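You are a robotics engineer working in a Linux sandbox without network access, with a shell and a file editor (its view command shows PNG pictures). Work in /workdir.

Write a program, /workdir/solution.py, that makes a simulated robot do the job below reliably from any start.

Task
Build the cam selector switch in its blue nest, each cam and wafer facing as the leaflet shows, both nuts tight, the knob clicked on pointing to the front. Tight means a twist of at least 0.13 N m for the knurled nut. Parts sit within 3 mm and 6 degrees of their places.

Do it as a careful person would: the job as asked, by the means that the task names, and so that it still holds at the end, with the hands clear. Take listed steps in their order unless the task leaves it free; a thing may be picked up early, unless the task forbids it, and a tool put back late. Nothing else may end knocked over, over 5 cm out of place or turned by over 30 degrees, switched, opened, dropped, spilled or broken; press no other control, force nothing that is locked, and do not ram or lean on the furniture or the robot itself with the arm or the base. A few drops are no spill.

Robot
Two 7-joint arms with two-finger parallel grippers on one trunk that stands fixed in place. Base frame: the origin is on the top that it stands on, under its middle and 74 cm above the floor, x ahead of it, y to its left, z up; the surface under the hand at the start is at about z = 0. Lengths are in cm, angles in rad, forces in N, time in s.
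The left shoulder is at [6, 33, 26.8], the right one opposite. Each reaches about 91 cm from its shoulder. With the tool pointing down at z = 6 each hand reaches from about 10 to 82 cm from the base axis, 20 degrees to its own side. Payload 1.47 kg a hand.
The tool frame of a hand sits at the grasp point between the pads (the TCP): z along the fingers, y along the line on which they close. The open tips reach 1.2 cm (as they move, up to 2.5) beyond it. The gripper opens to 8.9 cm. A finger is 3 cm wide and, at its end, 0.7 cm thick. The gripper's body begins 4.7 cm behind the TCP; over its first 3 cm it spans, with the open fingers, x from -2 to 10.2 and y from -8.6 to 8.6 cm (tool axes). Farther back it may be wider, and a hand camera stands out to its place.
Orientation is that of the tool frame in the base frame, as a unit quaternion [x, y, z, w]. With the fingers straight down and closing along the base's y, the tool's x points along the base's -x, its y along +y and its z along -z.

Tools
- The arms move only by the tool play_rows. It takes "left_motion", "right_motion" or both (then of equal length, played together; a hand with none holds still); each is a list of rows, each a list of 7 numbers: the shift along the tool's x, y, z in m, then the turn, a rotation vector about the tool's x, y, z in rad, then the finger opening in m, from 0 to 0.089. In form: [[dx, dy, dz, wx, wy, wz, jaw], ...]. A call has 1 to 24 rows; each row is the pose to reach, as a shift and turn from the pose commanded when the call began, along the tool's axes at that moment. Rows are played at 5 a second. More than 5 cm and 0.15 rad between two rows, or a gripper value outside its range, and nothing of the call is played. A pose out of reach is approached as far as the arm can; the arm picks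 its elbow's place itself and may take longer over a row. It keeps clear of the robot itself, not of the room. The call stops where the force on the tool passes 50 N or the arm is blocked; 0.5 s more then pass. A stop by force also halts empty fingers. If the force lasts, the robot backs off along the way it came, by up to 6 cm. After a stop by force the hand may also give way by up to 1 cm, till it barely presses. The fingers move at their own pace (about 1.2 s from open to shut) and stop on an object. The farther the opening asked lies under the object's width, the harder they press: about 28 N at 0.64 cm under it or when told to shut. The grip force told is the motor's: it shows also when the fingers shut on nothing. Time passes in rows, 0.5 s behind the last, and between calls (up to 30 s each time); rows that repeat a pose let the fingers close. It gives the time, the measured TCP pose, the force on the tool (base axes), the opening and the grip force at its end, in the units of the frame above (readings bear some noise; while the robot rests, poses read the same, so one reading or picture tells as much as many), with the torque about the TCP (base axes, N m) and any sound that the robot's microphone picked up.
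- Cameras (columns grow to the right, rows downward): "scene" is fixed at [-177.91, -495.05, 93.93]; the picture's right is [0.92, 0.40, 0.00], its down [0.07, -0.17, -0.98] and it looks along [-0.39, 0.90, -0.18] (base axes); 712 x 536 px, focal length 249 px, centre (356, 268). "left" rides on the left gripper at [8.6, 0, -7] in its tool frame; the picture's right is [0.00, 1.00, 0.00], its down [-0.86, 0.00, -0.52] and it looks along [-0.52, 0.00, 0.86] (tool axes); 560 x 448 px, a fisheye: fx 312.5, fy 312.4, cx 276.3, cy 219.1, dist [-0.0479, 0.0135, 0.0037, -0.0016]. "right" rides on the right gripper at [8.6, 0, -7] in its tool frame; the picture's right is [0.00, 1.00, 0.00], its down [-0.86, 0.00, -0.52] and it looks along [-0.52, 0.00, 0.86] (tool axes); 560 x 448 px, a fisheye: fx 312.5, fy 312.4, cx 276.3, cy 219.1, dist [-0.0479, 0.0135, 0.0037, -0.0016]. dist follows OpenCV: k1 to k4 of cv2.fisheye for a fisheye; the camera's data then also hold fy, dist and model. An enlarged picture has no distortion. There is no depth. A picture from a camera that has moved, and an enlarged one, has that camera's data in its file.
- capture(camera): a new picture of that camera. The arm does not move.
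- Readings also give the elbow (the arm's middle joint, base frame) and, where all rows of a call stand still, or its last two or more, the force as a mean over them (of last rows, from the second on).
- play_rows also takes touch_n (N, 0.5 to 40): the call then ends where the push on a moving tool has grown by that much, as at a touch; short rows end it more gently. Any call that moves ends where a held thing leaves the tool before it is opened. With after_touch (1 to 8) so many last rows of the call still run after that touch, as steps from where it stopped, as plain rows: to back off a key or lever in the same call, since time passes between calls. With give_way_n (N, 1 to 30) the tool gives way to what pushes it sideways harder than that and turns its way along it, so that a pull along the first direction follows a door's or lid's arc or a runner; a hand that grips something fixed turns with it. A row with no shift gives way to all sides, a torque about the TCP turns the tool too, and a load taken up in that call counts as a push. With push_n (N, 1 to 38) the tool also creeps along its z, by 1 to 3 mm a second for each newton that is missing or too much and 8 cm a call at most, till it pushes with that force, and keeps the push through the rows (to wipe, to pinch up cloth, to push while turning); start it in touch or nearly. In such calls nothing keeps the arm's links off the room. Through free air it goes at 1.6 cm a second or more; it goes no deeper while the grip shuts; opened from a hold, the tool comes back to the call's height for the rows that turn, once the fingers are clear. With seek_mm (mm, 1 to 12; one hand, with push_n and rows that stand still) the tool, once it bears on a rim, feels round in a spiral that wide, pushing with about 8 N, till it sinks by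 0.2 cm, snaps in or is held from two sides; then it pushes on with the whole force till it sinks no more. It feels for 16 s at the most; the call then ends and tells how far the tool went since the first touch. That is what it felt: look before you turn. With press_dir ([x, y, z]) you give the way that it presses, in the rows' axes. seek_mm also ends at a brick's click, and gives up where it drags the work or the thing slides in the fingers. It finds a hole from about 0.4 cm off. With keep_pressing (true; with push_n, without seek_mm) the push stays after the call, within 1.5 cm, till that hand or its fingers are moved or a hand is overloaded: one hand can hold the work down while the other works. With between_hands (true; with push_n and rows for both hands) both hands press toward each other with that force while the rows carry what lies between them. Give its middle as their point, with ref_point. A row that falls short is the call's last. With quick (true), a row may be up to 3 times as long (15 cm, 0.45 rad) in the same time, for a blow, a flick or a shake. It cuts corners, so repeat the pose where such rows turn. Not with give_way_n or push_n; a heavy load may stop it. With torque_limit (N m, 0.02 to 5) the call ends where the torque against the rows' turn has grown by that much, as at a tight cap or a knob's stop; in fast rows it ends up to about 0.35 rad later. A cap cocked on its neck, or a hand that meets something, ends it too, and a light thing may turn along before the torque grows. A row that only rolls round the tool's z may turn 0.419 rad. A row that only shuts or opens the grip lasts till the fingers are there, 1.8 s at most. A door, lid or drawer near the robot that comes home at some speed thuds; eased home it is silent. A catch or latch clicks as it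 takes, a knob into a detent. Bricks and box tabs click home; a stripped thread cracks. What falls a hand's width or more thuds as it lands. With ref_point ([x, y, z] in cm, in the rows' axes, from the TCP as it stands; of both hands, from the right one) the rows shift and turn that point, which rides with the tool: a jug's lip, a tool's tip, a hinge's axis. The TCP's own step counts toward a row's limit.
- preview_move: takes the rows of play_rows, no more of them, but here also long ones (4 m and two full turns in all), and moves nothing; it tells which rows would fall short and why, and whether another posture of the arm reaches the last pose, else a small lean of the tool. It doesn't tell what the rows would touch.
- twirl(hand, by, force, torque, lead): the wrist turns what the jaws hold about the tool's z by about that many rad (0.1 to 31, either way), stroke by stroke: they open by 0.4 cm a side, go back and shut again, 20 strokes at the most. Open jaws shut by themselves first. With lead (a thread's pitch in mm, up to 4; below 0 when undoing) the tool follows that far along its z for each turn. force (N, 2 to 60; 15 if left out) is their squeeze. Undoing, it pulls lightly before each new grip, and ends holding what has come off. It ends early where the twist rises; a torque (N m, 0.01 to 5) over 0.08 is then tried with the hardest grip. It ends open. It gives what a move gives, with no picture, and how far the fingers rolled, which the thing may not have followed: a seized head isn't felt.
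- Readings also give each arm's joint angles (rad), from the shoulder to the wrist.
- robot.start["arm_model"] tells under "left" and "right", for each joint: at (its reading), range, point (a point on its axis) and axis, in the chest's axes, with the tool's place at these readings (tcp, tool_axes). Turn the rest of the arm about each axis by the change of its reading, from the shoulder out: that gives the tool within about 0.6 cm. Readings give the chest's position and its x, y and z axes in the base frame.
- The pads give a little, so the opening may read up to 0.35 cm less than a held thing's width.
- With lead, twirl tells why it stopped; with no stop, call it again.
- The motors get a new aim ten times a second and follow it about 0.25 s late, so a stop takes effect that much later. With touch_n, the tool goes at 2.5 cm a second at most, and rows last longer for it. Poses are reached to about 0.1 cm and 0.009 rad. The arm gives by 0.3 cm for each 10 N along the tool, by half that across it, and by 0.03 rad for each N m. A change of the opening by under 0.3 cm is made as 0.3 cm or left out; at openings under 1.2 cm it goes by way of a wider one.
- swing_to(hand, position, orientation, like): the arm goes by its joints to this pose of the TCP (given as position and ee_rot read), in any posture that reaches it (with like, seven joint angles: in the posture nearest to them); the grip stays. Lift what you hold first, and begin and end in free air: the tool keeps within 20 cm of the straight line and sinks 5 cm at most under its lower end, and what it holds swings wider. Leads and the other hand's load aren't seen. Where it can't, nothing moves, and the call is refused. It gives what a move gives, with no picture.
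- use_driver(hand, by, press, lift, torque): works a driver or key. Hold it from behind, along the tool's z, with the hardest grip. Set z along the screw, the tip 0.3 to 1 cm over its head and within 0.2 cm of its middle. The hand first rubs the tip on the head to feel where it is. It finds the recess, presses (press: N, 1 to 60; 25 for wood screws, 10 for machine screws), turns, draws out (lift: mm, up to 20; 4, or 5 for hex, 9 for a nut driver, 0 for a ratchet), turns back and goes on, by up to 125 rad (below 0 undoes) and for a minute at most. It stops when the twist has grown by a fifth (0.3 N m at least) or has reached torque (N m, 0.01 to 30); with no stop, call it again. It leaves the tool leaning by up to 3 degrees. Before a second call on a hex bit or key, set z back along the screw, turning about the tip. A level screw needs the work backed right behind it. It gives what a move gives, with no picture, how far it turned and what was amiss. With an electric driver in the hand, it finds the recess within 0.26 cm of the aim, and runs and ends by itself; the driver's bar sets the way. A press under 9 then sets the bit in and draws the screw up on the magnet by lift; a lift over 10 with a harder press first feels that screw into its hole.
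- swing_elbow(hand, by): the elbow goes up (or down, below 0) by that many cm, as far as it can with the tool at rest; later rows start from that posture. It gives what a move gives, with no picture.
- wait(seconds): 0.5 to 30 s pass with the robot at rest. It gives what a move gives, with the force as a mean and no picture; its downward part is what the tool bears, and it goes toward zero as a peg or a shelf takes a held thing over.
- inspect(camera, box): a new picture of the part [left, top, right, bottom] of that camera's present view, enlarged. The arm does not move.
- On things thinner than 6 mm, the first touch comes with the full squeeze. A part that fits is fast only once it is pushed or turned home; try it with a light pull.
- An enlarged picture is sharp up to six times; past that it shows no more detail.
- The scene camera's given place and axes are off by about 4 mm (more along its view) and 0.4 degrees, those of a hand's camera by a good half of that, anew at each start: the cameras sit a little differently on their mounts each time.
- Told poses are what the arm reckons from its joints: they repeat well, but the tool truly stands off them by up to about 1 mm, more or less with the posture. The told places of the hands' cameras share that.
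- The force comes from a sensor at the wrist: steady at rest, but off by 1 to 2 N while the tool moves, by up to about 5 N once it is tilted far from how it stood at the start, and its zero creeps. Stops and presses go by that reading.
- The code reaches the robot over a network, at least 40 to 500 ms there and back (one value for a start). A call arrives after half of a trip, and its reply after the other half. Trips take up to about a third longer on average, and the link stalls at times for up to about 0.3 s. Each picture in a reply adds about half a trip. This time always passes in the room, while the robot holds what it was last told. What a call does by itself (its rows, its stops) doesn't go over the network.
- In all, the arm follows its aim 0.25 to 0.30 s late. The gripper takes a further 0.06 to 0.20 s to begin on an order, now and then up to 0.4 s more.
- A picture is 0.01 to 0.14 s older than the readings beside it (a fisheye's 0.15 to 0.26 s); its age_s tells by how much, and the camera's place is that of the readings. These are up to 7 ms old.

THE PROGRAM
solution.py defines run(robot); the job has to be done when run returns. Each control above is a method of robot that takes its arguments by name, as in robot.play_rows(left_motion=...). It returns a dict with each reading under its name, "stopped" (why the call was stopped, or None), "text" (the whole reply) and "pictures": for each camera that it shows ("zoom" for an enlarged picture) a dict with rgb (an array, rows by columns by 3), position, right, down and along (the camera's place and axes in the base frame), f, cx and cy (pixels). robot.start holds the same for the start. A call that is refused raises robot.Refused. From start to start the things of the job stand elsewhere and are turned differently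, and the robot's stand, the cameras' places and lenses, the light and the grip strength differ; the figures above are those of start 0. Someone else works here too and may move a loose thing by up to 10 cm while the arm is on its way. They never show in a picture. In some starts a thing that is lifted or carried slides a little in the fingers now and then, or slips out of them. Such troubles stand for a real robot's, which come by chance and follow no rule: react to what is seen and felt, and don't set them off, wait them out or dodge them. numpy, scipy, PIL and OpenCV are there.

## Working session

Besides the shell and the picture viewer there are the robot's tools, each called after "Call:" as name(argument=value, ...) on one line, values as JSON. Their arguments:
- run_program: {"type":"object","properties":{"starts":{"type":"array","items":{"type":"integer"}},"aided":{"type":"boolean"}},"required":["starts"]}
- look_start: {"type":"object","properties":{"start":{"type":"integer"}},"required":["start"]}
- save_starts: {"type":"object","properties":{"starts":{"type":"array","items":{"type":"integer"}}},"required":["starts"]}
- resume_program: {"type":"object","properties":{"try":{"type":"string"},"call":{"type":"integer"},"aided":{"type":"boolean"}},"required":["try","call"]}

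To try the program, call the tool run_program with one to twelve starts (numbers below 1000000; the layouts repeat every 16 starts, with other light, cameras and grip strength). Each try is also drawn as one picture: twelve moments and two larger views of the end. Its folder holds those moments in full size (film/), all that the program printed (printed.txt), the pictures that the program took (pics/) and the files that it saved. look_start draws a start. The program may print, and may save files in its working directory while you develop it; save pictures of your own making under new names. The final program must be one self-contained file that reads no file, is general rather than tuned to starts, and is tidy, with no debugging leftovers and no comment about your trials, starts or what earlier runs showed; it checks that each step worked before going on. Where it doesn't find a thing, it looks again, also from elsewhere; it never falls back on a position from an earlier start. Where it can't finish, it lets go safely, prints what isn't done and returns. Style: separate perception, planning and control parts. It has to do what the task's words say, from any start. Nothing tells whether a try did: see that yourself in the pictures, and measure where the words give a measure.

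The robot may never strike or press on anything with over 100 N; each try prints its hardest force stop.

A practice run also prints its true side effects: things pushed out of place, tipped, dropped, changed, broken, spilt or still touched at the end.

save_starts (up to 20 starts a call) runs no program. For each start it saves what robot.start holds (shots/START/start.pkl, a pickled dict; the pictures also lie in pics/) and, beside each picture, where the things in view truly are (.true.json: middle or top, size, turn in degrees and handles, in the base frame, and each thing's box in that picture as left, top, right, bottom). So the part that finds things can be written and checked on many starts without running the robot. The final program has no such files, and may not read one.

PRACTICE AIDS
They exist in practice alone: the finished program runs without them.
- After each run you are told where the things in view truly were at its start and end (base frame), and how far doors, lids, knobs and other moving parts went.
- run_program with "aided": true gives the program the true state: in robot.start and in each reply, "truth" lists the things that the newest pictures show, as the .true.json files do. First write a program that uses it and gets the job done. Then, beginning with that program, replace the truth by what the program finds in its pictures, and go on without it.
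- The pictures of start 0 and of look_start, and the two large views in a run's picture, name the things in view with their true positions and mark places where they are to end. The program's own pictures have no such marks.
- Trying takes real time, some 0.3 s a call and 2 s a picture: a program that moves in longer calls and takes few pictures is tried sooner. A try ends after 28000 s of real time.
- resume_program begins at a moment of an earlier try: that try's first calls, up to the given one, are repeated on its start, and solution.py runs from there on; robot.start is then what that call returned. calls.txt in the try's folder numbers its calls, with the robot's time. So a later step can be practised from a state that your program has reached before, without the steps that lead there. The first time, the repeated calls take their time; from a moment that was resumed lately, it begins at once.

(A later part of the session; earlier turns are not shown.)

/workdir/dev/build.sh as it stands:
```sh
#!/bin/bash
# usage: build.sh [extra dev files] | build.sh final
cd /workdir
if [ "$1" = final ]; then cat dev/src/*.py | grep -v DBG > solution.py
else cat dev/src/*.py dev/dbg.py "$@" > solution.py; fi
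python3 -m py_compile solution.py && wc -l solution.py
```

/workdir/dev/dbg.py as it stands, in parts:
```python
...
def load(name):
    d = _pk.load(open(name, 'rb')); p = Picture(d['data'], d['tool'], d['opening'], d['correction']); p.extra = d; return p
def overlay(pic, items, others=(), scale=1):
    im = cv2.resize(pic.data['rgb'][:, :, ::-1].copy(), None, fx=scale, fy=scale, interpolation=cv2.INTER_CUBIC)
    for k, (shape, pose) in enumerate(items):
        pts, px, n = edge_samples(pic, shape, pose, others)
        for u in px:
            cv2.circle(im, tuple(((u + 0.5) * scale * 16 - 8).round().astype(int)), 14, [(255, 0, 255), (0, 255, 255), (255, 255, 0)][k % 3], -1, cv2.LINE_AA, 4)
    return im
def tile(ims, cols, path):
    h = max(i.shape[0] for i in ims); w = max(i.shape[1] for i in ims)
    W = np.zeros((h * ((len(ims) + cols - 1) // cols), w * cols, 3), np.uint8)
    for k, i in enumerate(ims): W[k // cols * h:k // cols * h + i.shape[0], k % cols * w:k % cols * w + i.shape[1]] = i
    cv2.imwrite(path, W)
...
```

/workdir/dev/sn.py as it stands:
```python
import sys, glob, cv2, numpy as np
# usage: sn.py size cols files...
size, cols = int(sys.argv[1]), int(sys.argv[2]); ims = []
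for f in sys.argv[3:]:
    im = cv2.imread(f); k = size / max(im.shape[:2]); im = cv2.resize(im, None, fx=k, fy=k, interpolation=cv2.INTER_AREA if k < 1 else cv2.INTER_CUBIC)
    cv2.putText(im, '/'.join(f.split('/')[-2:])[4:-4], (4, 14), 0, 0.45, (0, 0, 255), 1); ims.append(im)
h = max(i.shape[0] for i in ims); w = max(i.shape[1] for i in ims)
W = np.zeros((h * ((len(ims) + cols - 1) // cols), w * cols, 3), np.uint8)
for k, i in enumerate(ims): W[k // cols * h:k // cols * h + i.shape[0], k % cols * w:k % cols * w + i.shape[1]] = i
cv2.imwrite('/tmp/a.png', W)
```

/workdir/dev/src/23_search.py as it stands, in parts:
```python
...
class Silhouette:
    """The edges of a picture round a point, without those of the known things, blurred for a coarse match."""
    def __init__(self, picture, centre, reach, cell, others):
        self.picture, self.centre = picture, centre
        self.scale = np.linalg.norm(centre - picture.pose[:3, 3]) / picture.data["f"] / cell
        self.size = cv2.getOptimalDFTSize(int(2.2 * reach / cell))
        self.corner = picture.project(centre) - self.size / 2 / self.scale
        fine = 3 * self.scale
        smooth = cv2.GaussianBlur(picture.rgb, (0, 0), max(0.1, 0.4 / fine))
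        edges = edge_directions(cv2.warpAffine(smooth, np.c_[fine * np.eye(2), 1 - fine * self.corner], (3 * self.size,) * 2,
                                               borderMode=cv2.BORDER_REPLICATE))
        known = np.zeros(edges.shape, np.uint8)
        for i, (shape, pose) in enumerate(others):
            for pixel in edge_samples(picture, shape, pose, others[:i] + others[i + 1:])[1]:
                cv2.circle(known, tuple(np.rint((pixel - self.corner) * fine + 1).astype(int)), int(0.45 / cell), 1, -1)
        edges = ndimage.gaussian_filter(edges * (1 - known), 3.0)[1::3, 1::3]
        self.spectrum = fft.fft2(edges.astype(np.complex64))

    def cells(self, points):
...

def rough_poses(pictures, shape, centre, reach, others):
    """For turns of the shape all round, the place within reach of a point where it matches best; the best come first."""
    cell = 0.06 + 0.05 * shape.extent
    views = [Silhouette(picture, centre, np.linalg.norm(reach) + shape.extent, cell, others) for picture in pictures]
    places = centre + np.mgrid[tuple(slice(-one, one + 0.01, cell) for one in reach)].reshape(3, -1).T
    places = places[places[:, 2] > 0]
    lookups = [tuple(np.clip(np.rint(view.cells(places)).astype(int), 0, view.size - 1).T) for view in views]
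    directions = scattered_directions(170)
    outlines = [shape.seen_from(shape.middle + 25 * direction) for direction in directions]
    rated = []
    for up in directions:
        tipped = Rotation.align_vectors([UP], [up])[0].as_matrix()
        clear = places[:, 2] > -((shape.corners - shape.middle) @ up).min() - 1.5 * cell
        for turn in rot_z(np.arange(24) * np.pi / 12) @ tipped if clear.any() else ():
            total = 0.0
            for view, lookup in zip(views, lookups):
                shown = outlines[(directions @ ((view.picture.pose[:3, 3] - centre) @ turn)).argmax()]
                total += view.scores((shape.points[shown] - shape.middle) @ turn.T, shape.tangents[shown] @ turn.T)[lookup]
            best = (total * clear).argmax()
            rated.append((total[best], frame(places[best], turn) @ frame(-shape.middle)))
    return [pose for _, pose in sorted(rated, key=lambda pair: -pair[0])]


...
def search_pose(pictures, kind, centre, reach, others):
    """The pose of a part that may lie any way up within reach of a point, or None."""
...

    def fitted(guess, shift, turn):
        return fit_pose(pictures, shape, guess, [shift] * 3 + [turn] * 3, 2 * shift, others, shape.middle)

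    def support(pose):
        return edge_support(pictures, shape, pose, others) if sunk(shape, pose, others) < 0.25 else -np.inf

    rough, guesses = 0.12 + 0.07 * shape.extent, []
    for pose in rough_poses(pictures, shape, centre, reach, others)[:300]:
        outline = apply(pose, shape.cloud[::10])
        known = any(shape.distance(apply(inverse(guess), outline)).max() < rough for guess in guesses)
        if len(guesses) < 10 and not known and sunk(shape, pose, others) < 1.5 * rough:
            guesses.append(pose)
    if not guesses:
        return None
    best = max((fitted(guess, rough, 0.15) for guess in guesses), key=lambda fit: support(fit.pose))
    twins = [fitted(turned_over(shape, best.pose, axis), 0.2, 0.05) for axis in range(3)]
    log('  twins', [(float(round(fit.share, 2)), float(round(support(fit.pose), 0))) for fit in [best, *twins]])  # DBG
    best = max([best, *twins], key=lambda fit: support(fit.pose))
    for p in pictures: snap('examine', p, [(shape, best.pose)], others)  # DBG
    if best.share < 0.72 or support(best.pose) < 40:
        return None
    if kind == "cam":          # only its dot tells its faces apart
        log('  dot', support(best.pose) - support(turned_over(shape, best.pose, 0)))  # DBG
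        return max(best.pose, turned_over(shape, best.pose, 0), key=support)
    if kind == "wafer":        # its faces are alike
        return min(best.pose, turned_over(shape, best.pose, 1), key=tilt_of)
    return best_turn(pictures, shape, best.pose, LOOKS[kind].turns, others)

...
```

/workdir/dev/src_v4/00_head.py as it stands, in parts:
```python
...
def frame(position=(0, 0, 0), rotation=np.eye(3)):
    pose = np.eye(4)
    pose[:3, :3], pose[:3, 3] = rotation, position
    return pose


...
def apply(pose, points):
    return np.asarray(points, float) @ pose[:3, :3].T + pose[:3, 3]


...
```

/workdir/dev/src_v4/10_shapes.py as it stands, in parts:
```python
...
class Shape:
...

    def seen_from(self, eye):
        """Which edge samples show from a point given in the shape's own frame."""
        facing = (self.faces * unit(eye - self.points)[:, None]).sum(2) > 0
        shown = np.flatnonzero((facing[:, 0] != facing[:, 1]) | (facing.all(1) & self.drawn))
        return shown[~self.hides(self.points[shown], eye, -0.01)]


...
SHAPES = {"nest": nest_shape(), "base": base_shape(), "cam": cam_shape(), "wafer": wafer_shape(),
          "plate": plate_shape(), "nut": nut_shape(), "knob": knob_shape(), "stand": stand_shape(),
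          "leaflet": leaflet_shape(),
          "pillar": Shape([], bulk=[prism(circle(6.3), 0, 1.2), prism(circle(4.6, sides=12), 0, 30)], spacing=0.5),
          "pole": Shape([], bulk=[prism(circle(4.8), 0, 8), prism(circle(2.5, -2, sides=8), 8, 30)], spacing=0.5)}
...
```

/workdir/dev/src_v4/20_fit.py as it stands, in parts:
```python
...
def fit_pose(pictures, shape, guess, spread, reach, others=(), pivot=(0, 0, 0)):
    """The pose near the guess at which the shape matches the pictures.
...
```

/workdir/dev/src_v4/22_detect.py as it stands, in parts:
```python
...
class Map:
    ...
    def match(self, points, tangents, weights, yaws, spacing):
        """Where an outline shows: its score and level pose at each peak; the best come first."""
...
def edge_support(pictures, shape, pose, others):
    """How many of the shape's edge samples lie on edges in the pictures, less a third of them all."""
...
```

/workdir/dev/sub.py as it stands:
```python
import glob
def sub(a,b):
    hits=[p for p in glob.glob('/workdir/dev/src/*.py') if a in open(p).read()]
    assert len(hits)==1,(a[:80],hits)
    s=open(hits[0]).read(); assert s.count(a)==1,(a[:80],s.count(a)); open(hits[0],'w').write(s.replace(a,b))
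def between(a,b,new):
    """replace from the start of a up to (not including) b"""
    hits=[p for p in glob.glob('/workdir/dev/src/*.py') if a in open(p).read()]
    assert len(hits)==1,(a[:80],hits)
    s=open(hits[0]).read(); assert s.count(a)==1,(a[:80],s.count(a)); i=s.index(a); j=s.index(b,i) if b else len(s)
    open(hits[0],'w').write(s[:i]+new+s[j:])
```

```bash
cd /workdir; ls runs/048_start82/*examine.jpg | head -12; python3 dev/sn.py 400 3 $(ls runs/048_start82/*examine.jpg | sed -n '4,6p;10,12p'); grep -n -A28 'PICK nut right \[38' runs/048_start82/log.txt | cut -c1-200
```

```text
runs/048_start82/s004_examine.jpg
runs/048_start82/s005_examine.jpg
runs/048_start82/s006_examine.jpg
runs/048_start82/s014_examine.jpg
runs/048_start82/s015_examine.jpg
runs/048_start82/s016_examine.jpg
runs/048_start82/s017_examine.jpg
runs/048_start82/s018_examine.jpg
runs/048_start82/s019_examine.jpg
runs/048_start82/s028_examine.jpg
runs/048_start82/s029_examine.jpg
runs/048_start82/s030_examine.jpg
96:PICK nut right [38.423 -19.387 1.083 | yaw 172.44 tilt 0.05 -0.09] hold [0.573 -0.993 -1.734 | yaw -60.00 tilt -2.88 4.99] lean 0.1 cost 1.9
97-     r t 1172.2 [30.530 -14.870 20.000 | yaw -125.08 tilt 0.05 -0.10] miss [-0.018  0.061 -0.   ] F [-0.3  0.   0.3] Mz 0.01 gap 8.88 
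98-     r t 1174.3 [30.540 -14.850 19.980 | yaw -125.08 tilt 0.26 0.00] miss [0.004 0.058 0.02 ] F [-0.4  0.1  0.5] Mz 0.01 gap 2.91 
99-     swing [ 0.372 -0.208  0.082  2.329 -0.029  1.111 -0.45 ] off 0.01
100-     r t 1176.0 [40.210 -17.140 19.980 | yaw -127.74 tilt 3.41 4.48] miss [0.003 0.016 0.02 ] F [-0.6 -0.1  0.4] Mz 0.02 gap 2.91 
101-     r t 1178.5 [39.320 -18.290 6.310 | yaw -127.74 tilt 3.62 4.58] miss [-0.08   0.034 -0.002] F [-0.2  0.   0.5] Mz 0.01 gap 2.91 
102-  lying [38.447 -19.416 1.108 | yaw 175.89 tilt 0.53 1.12] share 0.97
103-     snap s010_pick
104-     r t 1180.6 [39.300 -18.170 5.280 | yaw -124.20 tilt 3.85 5.92] miss [0.024 0.021 0.016] F [-0.4  0.1  0.4] Mz 0.02 gap 2.91 
105-     r t 1183.3 [39.130 -18.440 2.800 | yaw -124.20 tilt 3.85 5.92] miss [0.01  0.023 0.016] F [-0.5  0.1  0.5] Mz 0.02 gap 2.91 
106-     r t 1185.3 [39.130 -18.440 2.820 | yaw -124.20 tilt 3.85 5.92] miss [ 0.007  0.023 -0.004] F [-0.5  0.   0.6] Mz 0.02 gap 1.95 
107-     r t 1187.6 [39.060 -18.460 5.810 | yaw -124.20 tilt 3.85 5.92] miss [-0.047 -0.023  0.013] F [-0.4  0.1  0.2] Mz 0.0 gap 1.95 
108-     r t 1193.5 [37.720 1.260 5.860 | yaw 142.65 tilt -40.04 35.46] miss [ 0.117 -0.012  0.07 ] F [0.1 0.3 0.6] Mz -0.02 gap 1.95 
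109-     r t 1194.7 [37.670 1.270 5.820 | yaw 142.82 tilt -40.08 35.32] miss [0.062 0.01  0.043] F [0.  0.3 0.4] Mz -0.01 gap 1.95 
110-  held share 0.99 change [ 0.019 -0.051 -0.053 -0.006 -0.005  0.004] dev [0.018 0.02  0.045 0.013 0.012 0.   ]
111-     r t 1199.6 [37.640 1.350 2.770 | yaw 142.86 tilt -40.23 35.71] miss [ 0.148 -0.03  -0.094] F [0.2 0.4 1.5] Mz -0.05 gap 1.95 stopped in row 16 (right hand): the force on the tool changed by a
112-     r t 1201.3 [37.640 1.350 2.770 | yaw 143.04 tilt -40.33 35.57] miss [0. 0. 0.] F [0.1 0.4 0.8] Mz -0.04 gap 2.49 
113-     r t 1202.9 [37.640 1.350 2.770 | yaw 143.04 tilt -40.33 35.57] miss [0. 0. 0.] F [0.1 0.5 0.8] Mz -0.04 gap 3.27 
114-     r t 1206.0 [34.760 3.820 4.200 | yaw 143.04 tilt -40.23 35.65] miss [ 0.032  0.067 -0.054] F [0.1 0.4 0.7] Mz -0.03 gap 3.27 
115-     r t 1208.1 [34.910 3.750 20.010 | yaw 143.09 tilt -40.18 35.63] miss [0.049 0.021 0.11 ] F [0.1 0.5 0.7] Mz -0.04 gap 3.27 
116-     r t 1210.1 [34.900 3.760 20.000 | yaw 143.22 tilt -40.32 35.51] miss [0.035 0.019 0.1  ] F [0.2 0.5 0.7] Mz -0.06 gap 8.88 
117-     swing [ 0.797 -0.034 -0.     1.958 -0.     1.217 -0.9  ] off 0.15
118-     r t 1215.4 [38.640 0.350 27.020 | yaw -82.71 tilt -0.01 0.16] miss [-0.049  0.023 -0.02 ] F [-0.2  0.   0.9] Mz 0.01 gap 8.88 
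119-     r t 1216.5 [38.610 0.360 27.020 | yaw -82.71 tilt -0.01 0.16] miss [-0.035 -0.005 -0.02 ] F [-0.2  0.1  1. ] Mz 0.01 gap 8.88 
120-     swing [ 0.797 -0.034 -0.     1.958 -0.     1.217  0.9  ] off 0.19
121-     r t 1220.2 [38.640 0.370 26.980 | yaw 174.04 tilt 0.01 0.11] miss [0.031 0.022 0.02 ] F [-0.1  0.1  0.7] Mz 0.0 gap 8.88 
122-     r t 1221.3 [38.640 0.370 26.980 | yaw 174.16 tilt 0.01 0.11] miss [0.031 0.022 0.02 ] F [-0.1  0.   0.7] Mz 0.0 gap 8.88 
123-   candidate nut 0.30 0.69 [38.967 0.057 -0.003 | yaw 0.00 tilt 0.00 0.00]
124-  spots ['[38.967 0.057 0.000 | yaw 0.00 tilt 0.00 0.00]'] [('0.07', '[24.861 -13.605 0.000 | yaw 0.00 tilt 0.00 0.00]'), ('0.75', '[39.111 -0.105 0.000 | yaw 0.00 tilt 0.00 0.00]')]
```

View /tmp/a.png

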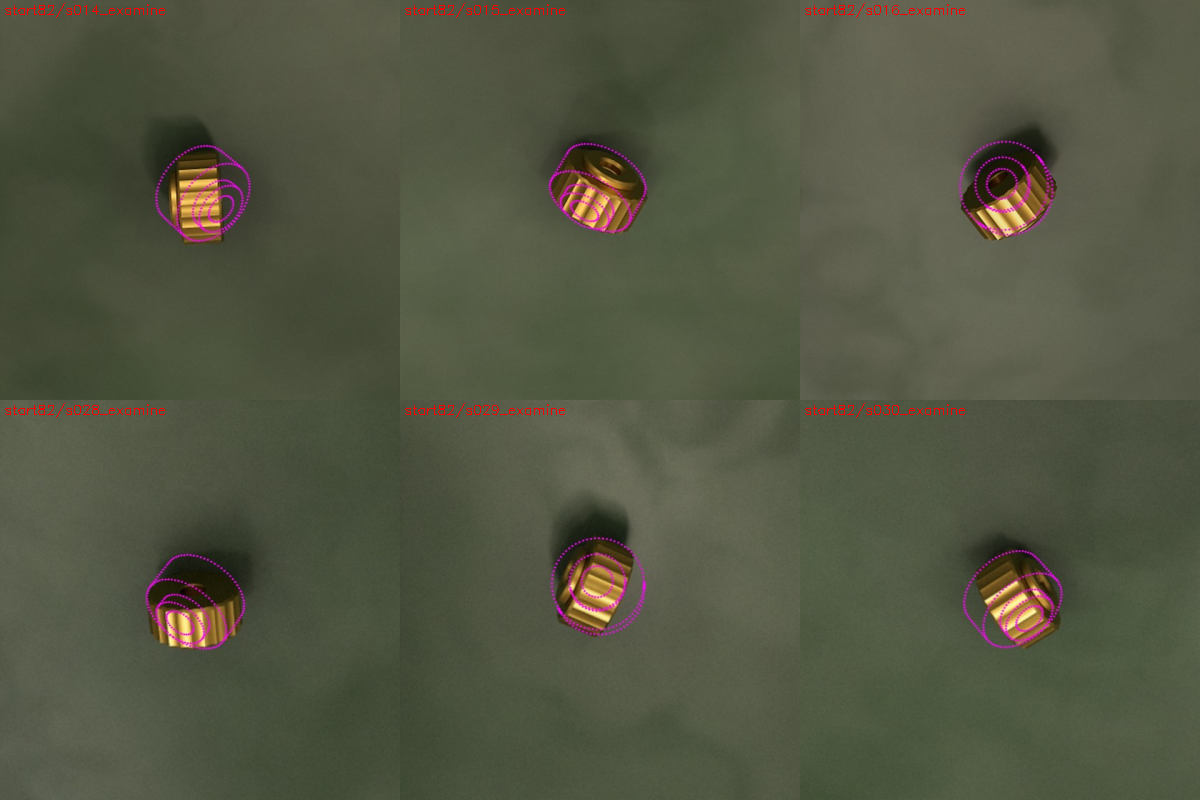

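```bash
cd /workdir; grep -n -B5 -A1 'examined nut.*-> (' runs/048_start82/log.txt | grep -v '^[0-9]*-     [rl] t' | cut -c1-220 | tail -30; cat dev/test_search.py dev/env.py
```

```text
879:  examined nut [30.497 -18.003 5.472 | yaw -89.90 tilt 0.01 0.00] (6.5, 6.5, 4.5) 3 -> ('[30.427 -14.052 3.225 | yaw -124.14 tilt -2.15 -56.86]', array([ 30.407, -14.588,   3.289]), np.float64(83.28781083338681))
880-TROUBLE the nut is out of reach
--
930-  twins [(0.98, 44.0), (0.95, -inf), (0.95, -inf), (0.98, -inf)]
931-     snap s174_examine
932-     snap s175_examine
933-     snap s176_examine
934:  examined nut [30.497 -18.003 5.472 | yaw -89.90 tilt 0.01 0.00] (6.5, 6.5, 4.5) 3 -> ('[30.093 -15.084 3.266 | yaw -79.52 tilt 3.24 56.92]', array([ 30.123, -14.547,   3.213]), np.float64(95.66039889960524))
935-TROUBLE the nut is out of reach
--
984-  twins [(1.0, 44.0), (1.0, 50.0), (1.0, 50.0), (1.0, 51.0)]
985-     snap s186_examine
986-     snap s187_examine
987-     snap s188_examine
988:  examined nut [30.497 -18.003 5.472 | yaw -89.90 tilt 0.01 0.00] (6.5, 6.5, 4.5) 3 -> ('[30.458 -14.068 2.975 | yaw 23.32 tilt -3.40 -56.81]', array([ 30.426, -14.604,   3.038]), np.float64(83.36105595363578))
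989-TROUBLE the nut is out of reach
--
1213-  twins [(0.91, 308.0), (0.66, 210.0), (0.66, 210.0), (0.92, 306.0)]
1214-     snap s232_examine
1215-     snap s233_examine
1216-     snap s234_examine
1217:  examined nut [39.019 -0.028 1.500 | yaw 0.00 tilt 0.00 0.00] (np.float64(2.055090082779363), np.float64(2.055090082779363), 2.0) 3 -> ('[38.351 0.512 1.023 | yaw 107.50 tilt 43.06 -37.80]', array([38.756,  0.155, 
1218-PICK nut left [38.351 0.512 1.023 | yaw 107.50 tilt 43.06 -37.80] hold [2.128 1.290 0.540 | yaw -58.78 tilt 49.00 29.70] lean 0.0 cost 1.7
--
1264-  twins [(0.89, 226.0), (0.54, 140.0), (0.54, 140.0), (0.88, 226.0)]
1265-     snap s239_examine
1266-     snap s240_examine
1267-     snap s241_examine
1268:  examined nut [38.264 -0.190 1.500 | yaw 0.00 tilt 0.00 0.00] (np.float64(2.055090082779363), np.float64(2.055090082779363), 2.0) 3 -> ('[38.291 -0.167 0.029 | yaw -123.97 tilt -1.06 -1.65]', array([38.281, -0.182,
1269-PICK nut left [38.291 -0.167 0.029 | yaw -123.97 tilt -1.06 -1.65] hold [0.000 0.000 2.850 | yaw 180.00 tilt 0.00 0.00] lean 0.0 cost 2.4
exec(open('/workdir/dev/env.py').read())
import sys, time
log = print
def unpack(d): return Picture(d['data'], d['tool'], d['opening'], d['correction'])
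def ours(n):
    for a, b in (('cam', n.split()[0] + ' cam'), ('wafer', 'wafer'), ('plate', 'plate'), ('nut', 'nut'), ('knob', 'knob'), ('thermo', 'base')):
        if a in n: return b
ims = []; poses = {}; snap = lambda *a: 0
for n in sys.argv[2:]:
    c = _pk.load(open('cases/c%s.pkl' % n, 'rb'))
    things = [Thing(*t) for v in c['state']['things'].values() for t in v]
    bench = np.median(tints(np.array([c["state"]["start"]["pictures"][h]["rgb"] for h in ("left", "right")], float)).reshape(-1, 3), axis=0)
    name = c['state']['text'][4:].split(' slipped')[0].split(' is not')[0]
    if sys.argv[1] == 'spots':
        x, y = c['place'][:2, 3]
        print(n, name, 'slip at %.0f %.0f' % (x, y), [t['centre'] for t, _ in c['zooms'].values() if ours(t['name']) == name])
        for key, area in (('around', (x - 18, x + 18, y - 18, y + 18)), ('survey', BENCH)):
            s = sorted(odd_spots([unpack(d) for d in c[key]], area, things, name), key=lambda p: -p[0])
            print('   ', key, len(s), ['%.2f (%.1f %.1f)' % (a, *b[:2, 3]) for a, b in s[:5]])
        continue
    for t, views in c['zooms'].values():
        if t['centre'][2] > 4 and not (n == '83'): continue
        ps = [unpack(d) for d in views]; kind = CATALOGUE[ours(t['name'])][0]
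        centre = np.array(t['centre']) + (0.5, -0.5, 0); centre[2] = 1.5 if centre[2] < 4 else 6
        others = bodies([u for u in things if not (u.kind == kind and apart(u.pose, level(*t['centre'])) < 0.7)], level(*centre), 10)
        t0 = time.time()
        fit = search_pose(ps, kind, centre, np.array([2, 2, 1.5]) * (1 if kind in ('cam', 'nut') else 2), others)
        print(n, t['name'], t['centre'], t['yaw'], t['tilt'], '->', fit is not None and (apply(fit, SHAPES[kind].middle), np.degrees(tilt_of(fit)).round(), name_by_tint(kind, tint_of(ps, Thing("", kind, fit), others) - bench)), '%.0f s' % (time.time() - t0), flush=True)
        if fit is not None: poses[n, ours(t["name"])] = fit; ims += [cv2.resize(overlay(p, [(SHAPES[kind], fit)], others), (300, 300), interpolation=cv2.INTER_AREA) for p in ps]
if ims: tile(ims, 6, '/tmp/a.png')
if poses: _pk.dump(poses, open('cases/poses.pkl', 'wb'))
import glob, json
for _f in sorted(glob.glob('/workdir/dev/src/*.py')) + ['/workdir/dev/dbg.py']:
    exec(compile(open(_f).read(), _f, 'exec'))
```

```bash
cd /workdir; cat > dev/test_nut.py <<'EOF'
exec(open('/workdir/dev/env.py').read())
import sys, re, time
log = lambda *a: 0; snap = lambda *a: 0
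d = 'runs/048_start82/'
L = open(d + 'log.txt').read().split('\n')
cases = []
for i, l in enumerate(L):
    m = re.match(r'  examined nut \[(\S+) (\S+) (\S+) ', l)
    if m and abs(float(m[1]) - 38.8) < 1 and abs(float(m[2])) < 2 and 'snap' in L[i - 1]:
        cases.append(([L[i - k].split()[-1] for k in (3, 2, 1)], np.array([float(m[k]) for k in (1, 2, 3)])))
cases = cases[:-1]
true = load(d + cases[-1][0][0] + '.pkl').extra['items'][0][1]
shape = SHAPES['nut']
def one(case):
    names, centre = case
    ps = [load(d + n + '.pkl') for n in names]
    t0 = time.time()
    rough = rough_poses(ps, shape, centre, np.array([2.05, 2.05, 2.0]), [])
    def near(p): return np.linalg.norm(apply(p, shape.middle) - apply(true, shape.middle)) < 0.35 and abs(p[:3, 2] @ true[:3, 2]) > 0.93
    rank = next((k for k, p in enumerate(rough) if near(p)), None)
    f = fit_pose(ps, shape, true, [0.2] * 3 + [0.1] * 3, 0.4, [], shape.middle)
    pose = search_pose(ps, 'nut', centre, np.array([2.05, 2.05, 2.0]), [])
    print(names[0], 'rank', rank, 'true share %.2f support %.0f' % (f.share, edge_support(ps, shape, f.pose, [])), 'found', pose is not None and (near(pose), round(pose[:3, 2] @ true[:3, 2], 2)), '%.0f s' % (time.time() - t0), flush=True)
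import multiprocessing as mp
cv2.setNumThreads(1)
with mp.Pool(4) as pool: pool.map(one, cases[:int(sys.argv[1])], 1)
EOF
nproc; OMP_NUM_THREADS=1 timeout 550 python3 dev/test_nut.py 8
```

```text
2
s014_examine rank 410 true share 0.90 support 301 found False 24 s
s028_examine rank 181 true share 0.88 support 289 found False 24 s
s046_examine rank 191 true share 0.92 support 306 found False 24 s
s063_examine rank 191 true share 0.88 support 288 found False 24 s
s109_examine rank 267 true share 0.89 support 295 found False 24 s
s086_examine rank 309 true share 0.89 support 293 found False 25 s
s135_examine rank 122 true share 0.89 support 295 found False 25 s
s153_examine rank 260 true share 0.88 support 301 found False 24 s
```

```bash
cd /workdir; cat > /tmp/e.py <<'EOF'
exec(open('/workdir/dev/sub.py').read())
sub('''        edges = ndimage.gaussian_filter(edges * (1 - known), 3.0)[1::3, 1::3]
        self.spectrum = fft.fft2(edges.astype(np.complex64))
''', '''        edges, density = (ndimage.gaussian_filter(one * (1 - known), 3.0)[1::3, 1::3] for one in (edges, np.abs(edges)))
        self.spectrum = fft.fft2((edges / (density + 0.2)).astype(np.complex64))
''')
EOF
python3 /tmp/e.py; sed -i 's/Pool(4)/Pool(2)/' dev/test_nut.py; OMP_NUM_THREADS=1 timeout 550 python3 dev/test_nut.py 6
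```

```text
s014_examine rank 576 true share 0.90 support 301 found False 11 s
s028_examine rank 556 true share 0.88 support 289 found False 11 s
s046_examine rank 474 true share 0.92 support 306 found False 11 s
s063_examine rank 570 true share 0.88 support 288 found False 11 s
s086_examine rank 624 true share 0.89 support 293 found False 11 s
s109_examine rank 506 true share 0.89 support 295 found False 11 s
```

```bash
cd /workdir; cat > /tmp/p.py <<'EOF'
exec(open('/workdir/dev/env.py').read())
d = 'runs/048_start82/'
true = load(d + 's232_examine.pkl').extra['items'][0][1]; shape = SHAPES['nut']
ps = [load(d + 's%03d_examine.pkl' % k) for k in (14, 15, 16)]
centre = np.array([38.967, 0.057, 1.5]); reach = np.array([2.05, 2.05, 2])
cell = 0.06 + 0.05 * shape.extent
rough = rough_poses(ps, shape, centre, reach, [])
ims = []
for p in ps:
    v = Silhouette(p, centre, np.linalg.norm(reach) + shape.extent, cell, [])
    e = fft.ifft2(v.spectrum)
    hsv = np.dstack([(np.angle(e) % (2 * np.pi)) * 90 / np.pi, np.full(e.shape, 255), np.clip(np.abs(e) * 300, 0, 255)]).astype(np.uint8)
    im = cv2.resize(cv2.cvtColor(hsv, cv2.COLOR_HSV2BGR), (400, 400), interpolation=cv2.INTER_NEAREST)
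    ims += [im] + [cv2.resize(overlay(p, [(shape, q)])[100:-100, 100:-100], (400, 400)) for q in (true, rough[0])]
print(p.rgb.shape, v.size)
tile(ims, 3, '/tmp/a.png')
EOF
python3 /tmp/p.py
```

```text
(560, 560, 3) 90
```

View /tmp/a.png

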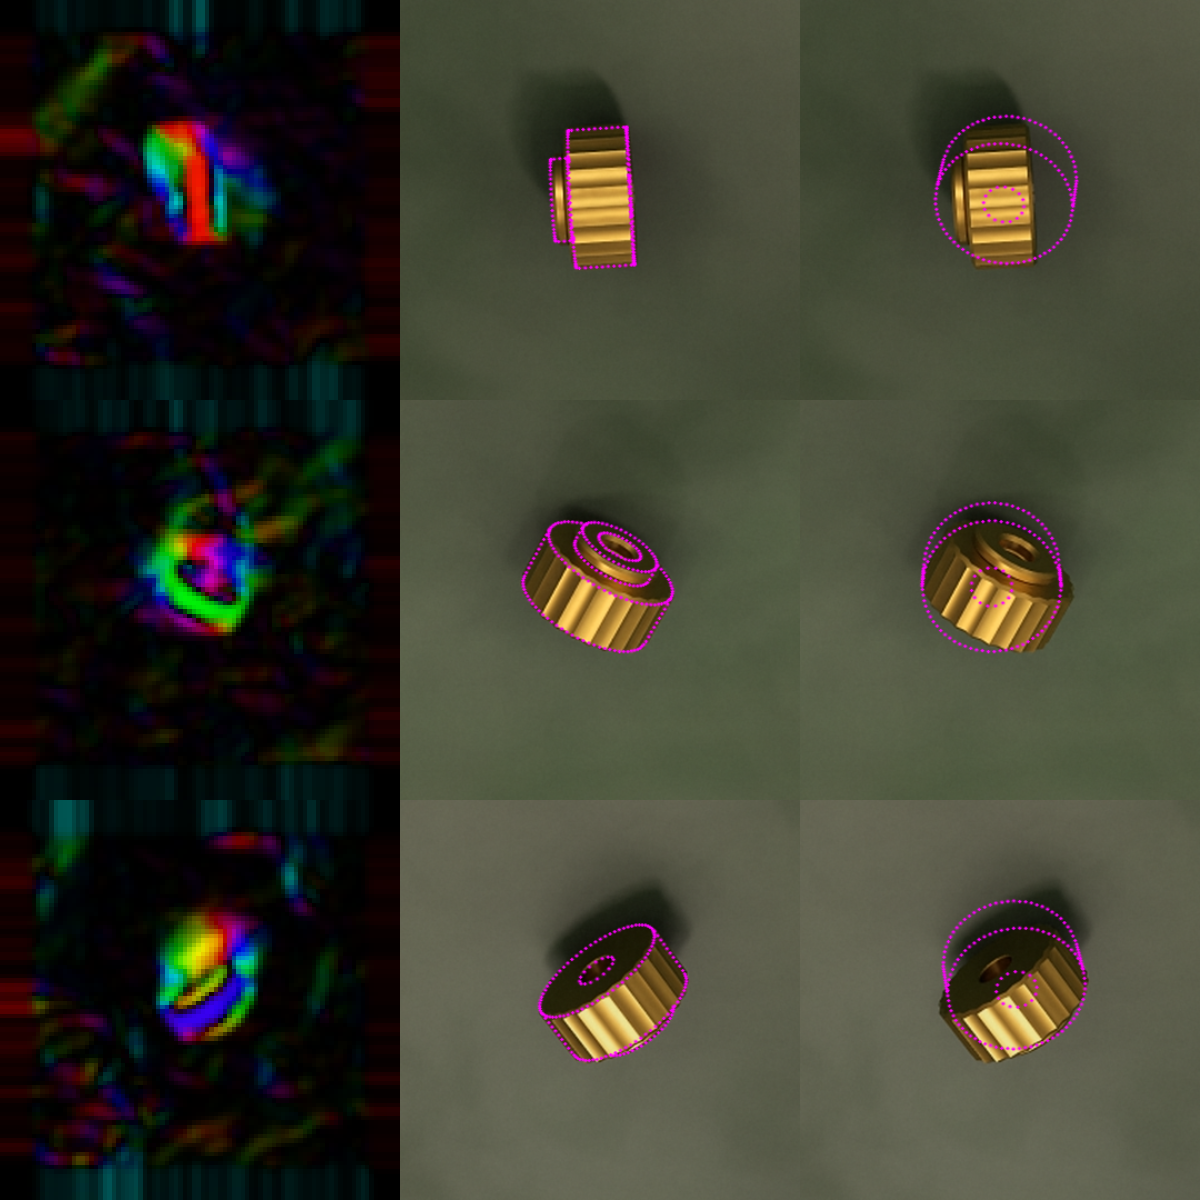

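```bash
cd /workdir; cat > /tmp/e.py <<'EOF'
exec(open('/workdir/dev/sub.py').read())
sub('''        edges, density = (ndimage.gaussian_filter(one * (1 - known), 3.0)[1::3, 1::3] for one in (edges, np.abs(edges)))
        self.spectrum = fft.fft2((edges / (density + 0.2)).astype(np.complex64))
''', '''        edges = ndimage.gaussian_filter(edges * (1 - known), 3.0)[1::3, 1::3]
        self.spectrum = fft.fft2(edges.astype(np.complex64))
''')
sub('''    def seen_from(self, eye):
        """Which edge samples show from a point given in the shape's own frame."""
''', '''    def seen_from(self, eye, fluted=False):
        """Which edge samples show from a point given in the shape's own frame; if fluted, the facets' too."""
''')
sub('''(facing.all(1) & self.drawn))''', '''(facing.all(1) & (self.drawn | fluted)))''')
sub('''def rough_poses(pictures, shape, centre, reach, others):
    """For turns of the shape all round, the place within reach of a point where it matches best; the best come first."""
''', '''def rough_poses(pictures, kind, centre, reach, others):
    """For turns of a part all round, the place within reach of a point where it matches best; the best come first."""
    shape = SHAPES[kind]
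''')
sub('''shape.seen_from(shape.middle + 25 * direction) for''', '''shape.seen_from(shape.middle + 25 * direction, kind in ("nut", "knob")) for''')
sub('''rough_poses(pictures, shape, centre, reach, others)[:300]''', '''rough_poses(pictures, kind, centre, reach, others)[:300]''')
EOF
python3 /tmp/e.py; sed -i "s/rough_poses(ps, shape/rough_poses(ps, 'nut'/" dev/test_nut.py; OMP_NUM_THREADS=1 timeout 550 python3 dev/test_nut.py 10
```

```text
s014_examine rank 0 true share 0.90 support 301 found (np.True_, np.float64(1.0)) 12 s
s028_examine rank 0 true share 0.88 support 289 found (np.True_, np.float64(1.0)) 12 s
s046_examine rank 0 true share 0.92 support 306 found (np.True_, np.float64(1.0)) 12 s
s063_examine rank 0 true share 0.88 support 288 found (np.True_, np.float64(1.0)) 13 s
s086_examine rank 0 true share 0.89 support 293 found (np.True_, np.float64(1.0)) 13 s
s109_examine rank 0 true share 0.89 support 295 found (np.True_, np.float64(1.0)) 13 s
s135_examine rank 0 true share 0.89 support 295 found (np.True_, np.float64(1.0)) 13 s
s153_examine rank 0 true share 0.88 support 301 found (np.True_, np.float64(1.0)) 12 s
s168_examine rank 0 true share 0.91 support 314 found (np.True_, np.float64(1.0)) 12 s
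s180_examine rank 0 true share 0.88 support 273 found (np.True_, np.float64(1.0)) 12 s
```

```bash
cd /workdir; cp cases/poses.pkl /tmp/poses.pkl; (OMP_NUM_THREADS=1 python3 dev/test_search.py pose 80 81 82 83 85 > /tmp/o1.txt &  OMP_NUM_THREADS=1 python3 dev/test_search.py pose 87 88 89 91 92 > /tmp/o2.txt; wait); cp /tmp/poses.pkl cases/poses.pkl; cat /tmp/o1.txt /tmp/o2.txt | cut -c1-230
```

```text
  twins [(0.96, 377.0), (0.94, 361.0), (0.64, 139.0), (0.64, 142.0)]
  dot 15.72374393265568
80 yellow switch cam [32.9, -20.0, 1.0] 67.0 90 -> (array([ 32.888, -19.959,   1.062]), np.float64(90.0), ('yellow cam', np.float64(6.3366813626579015))) 5 s
  twins [(0.8, 476.0), (0.43, -inf), (0.39, -inf), (0.77, -inf)]
81 oven thermostat [10.1, -3.9, 2.0] -120.0 109 -> (array([10.059, -3.928,  2.759]), np.float64(108.0), ('base', np.float64(8.196154494446096))) 5 s
  twins [(0.97, 395.0), (0.94, -inf), (0.94, -inf), (0.97, 387.0)]
82 knurled nut [38.5, -19.3, 0.6] -140.0 180 -> (array([ 38.415, -19.397,   0.548]), np.float64(179.0), ('nut', np.float64(1.5496255248622104))) 7 s
  twins [(0.97, 803.0), (0.89, 675.0), (0.96, 785.0), (0.89, 697.0)]
83 contact wafer [30.1, -11.4, 5.2] -90.0 12 -> (array([ 30.154, -11.413,   5.235]), np.float64(12.0), ('wafer', np.float64(0.4291753894250685))) 8 s
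  twins [(0.95, 725.0), (0.86, -inf), (0.86, -inf), (0.96, 725.0)]
83 selector front plate [36.4, -2.7, 1.3] 83.0 9 -> (array([36.455, -2.609,  1.425]), np.float64(9.0), ('plate', np.float64(0.47132082869504477))) 6 s
  twins [(0.93, 375.0), (0.91, 365.0), (0.69, 171.0), (0.69, 175.0)]
  dot 9.388098379585188
85 blue switch cam [22.2, -23.4, 1.0] -119.0 90 -> (array([ 22.148, -23.303,   1.037]), np.float64(90.0), ('blue cam', np.float64(2.5604668397413484))) 5 s
  twins [(0.97, 393.0), (0.95, 387.0), (0.59, 141.0), (0.6, 142.0)]
  dot 5.914931293192637
87 blue switch cam [24.0, -51.8, 1.0] -17.0 90 -> (array([ 23.999, -51.789,   0.992]), np.float64(90.0), ('blue cam', np.float64(0.8566506210688929))) 5 s
  twins [(0.97, 407.0), (0.96, 391.0), (0.66, 176.0), (0.67, 181.0)]
  dot 15.313287109716157
88 yellow switch cam [31.8, -36.6, 1.0] -59.0 90 -> (array([ 31.735, -36.589,   1.029]), np.float64(90.0), ('yellow cam', np.float64(5.842929839181731))) 5 s
  twins [(0.97, 387.0), (0.95, 369.0), (0.66, 171.0), (0.66, 172.0)]
  dot 17.271430332722957
89 green switch cam [35.1, -10.1, 1.0] 4.0 90 -> (array([ 35.1  , -10.129,   1.042]), np.float64(90.0), ('green cam', np.float64(5.408458842620431))) 6 s
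  twins [(0.98, 689.0), (0.9, 426.0), (0.9, 426.0), (0.98, 689.0)]
89 selector front plate [30.3, -23.4, 1.7] -56.0 13 -> (array([ 30.345, -23.428,   1.728]), np.float64(14.0), ('plate', np.float64(0.9345822742958508))) 6 s
  twins [(0.91, 357.0), (0.92, 351.0), (0.62, 133.0), (0.61, 136.0)]
  dot 5.302796527539272
91 yellow switch cam [30.6, -42.2, 1.0] 75.0 90 -> (array([ 30.578, -42.212,   1.011]), np.float64(90.0), ('yellow cam', np.float64(4.971401556450295))) 5 s
  twins [(0.98, 400.0), (0.96, 387.0), (0.74, 181.0), (0.74, 183.0)]
  dot 13.516992408931117
92 yellow switch cam [29.5, -19.1, 1.0] 83.0 90 -> (array([ 29.508, -19.12 ,   1.052]), np.float64(90.0), ('yellow cam', np.float64(7.766625291028194))) 5 s
```

```bash
cd /workdir; sed -i 's/support(best.pose) < 40/support(best.pose) < 90/' dev/src/23_search.py; dev/build.sh
```

```text
2220 solution.py
```

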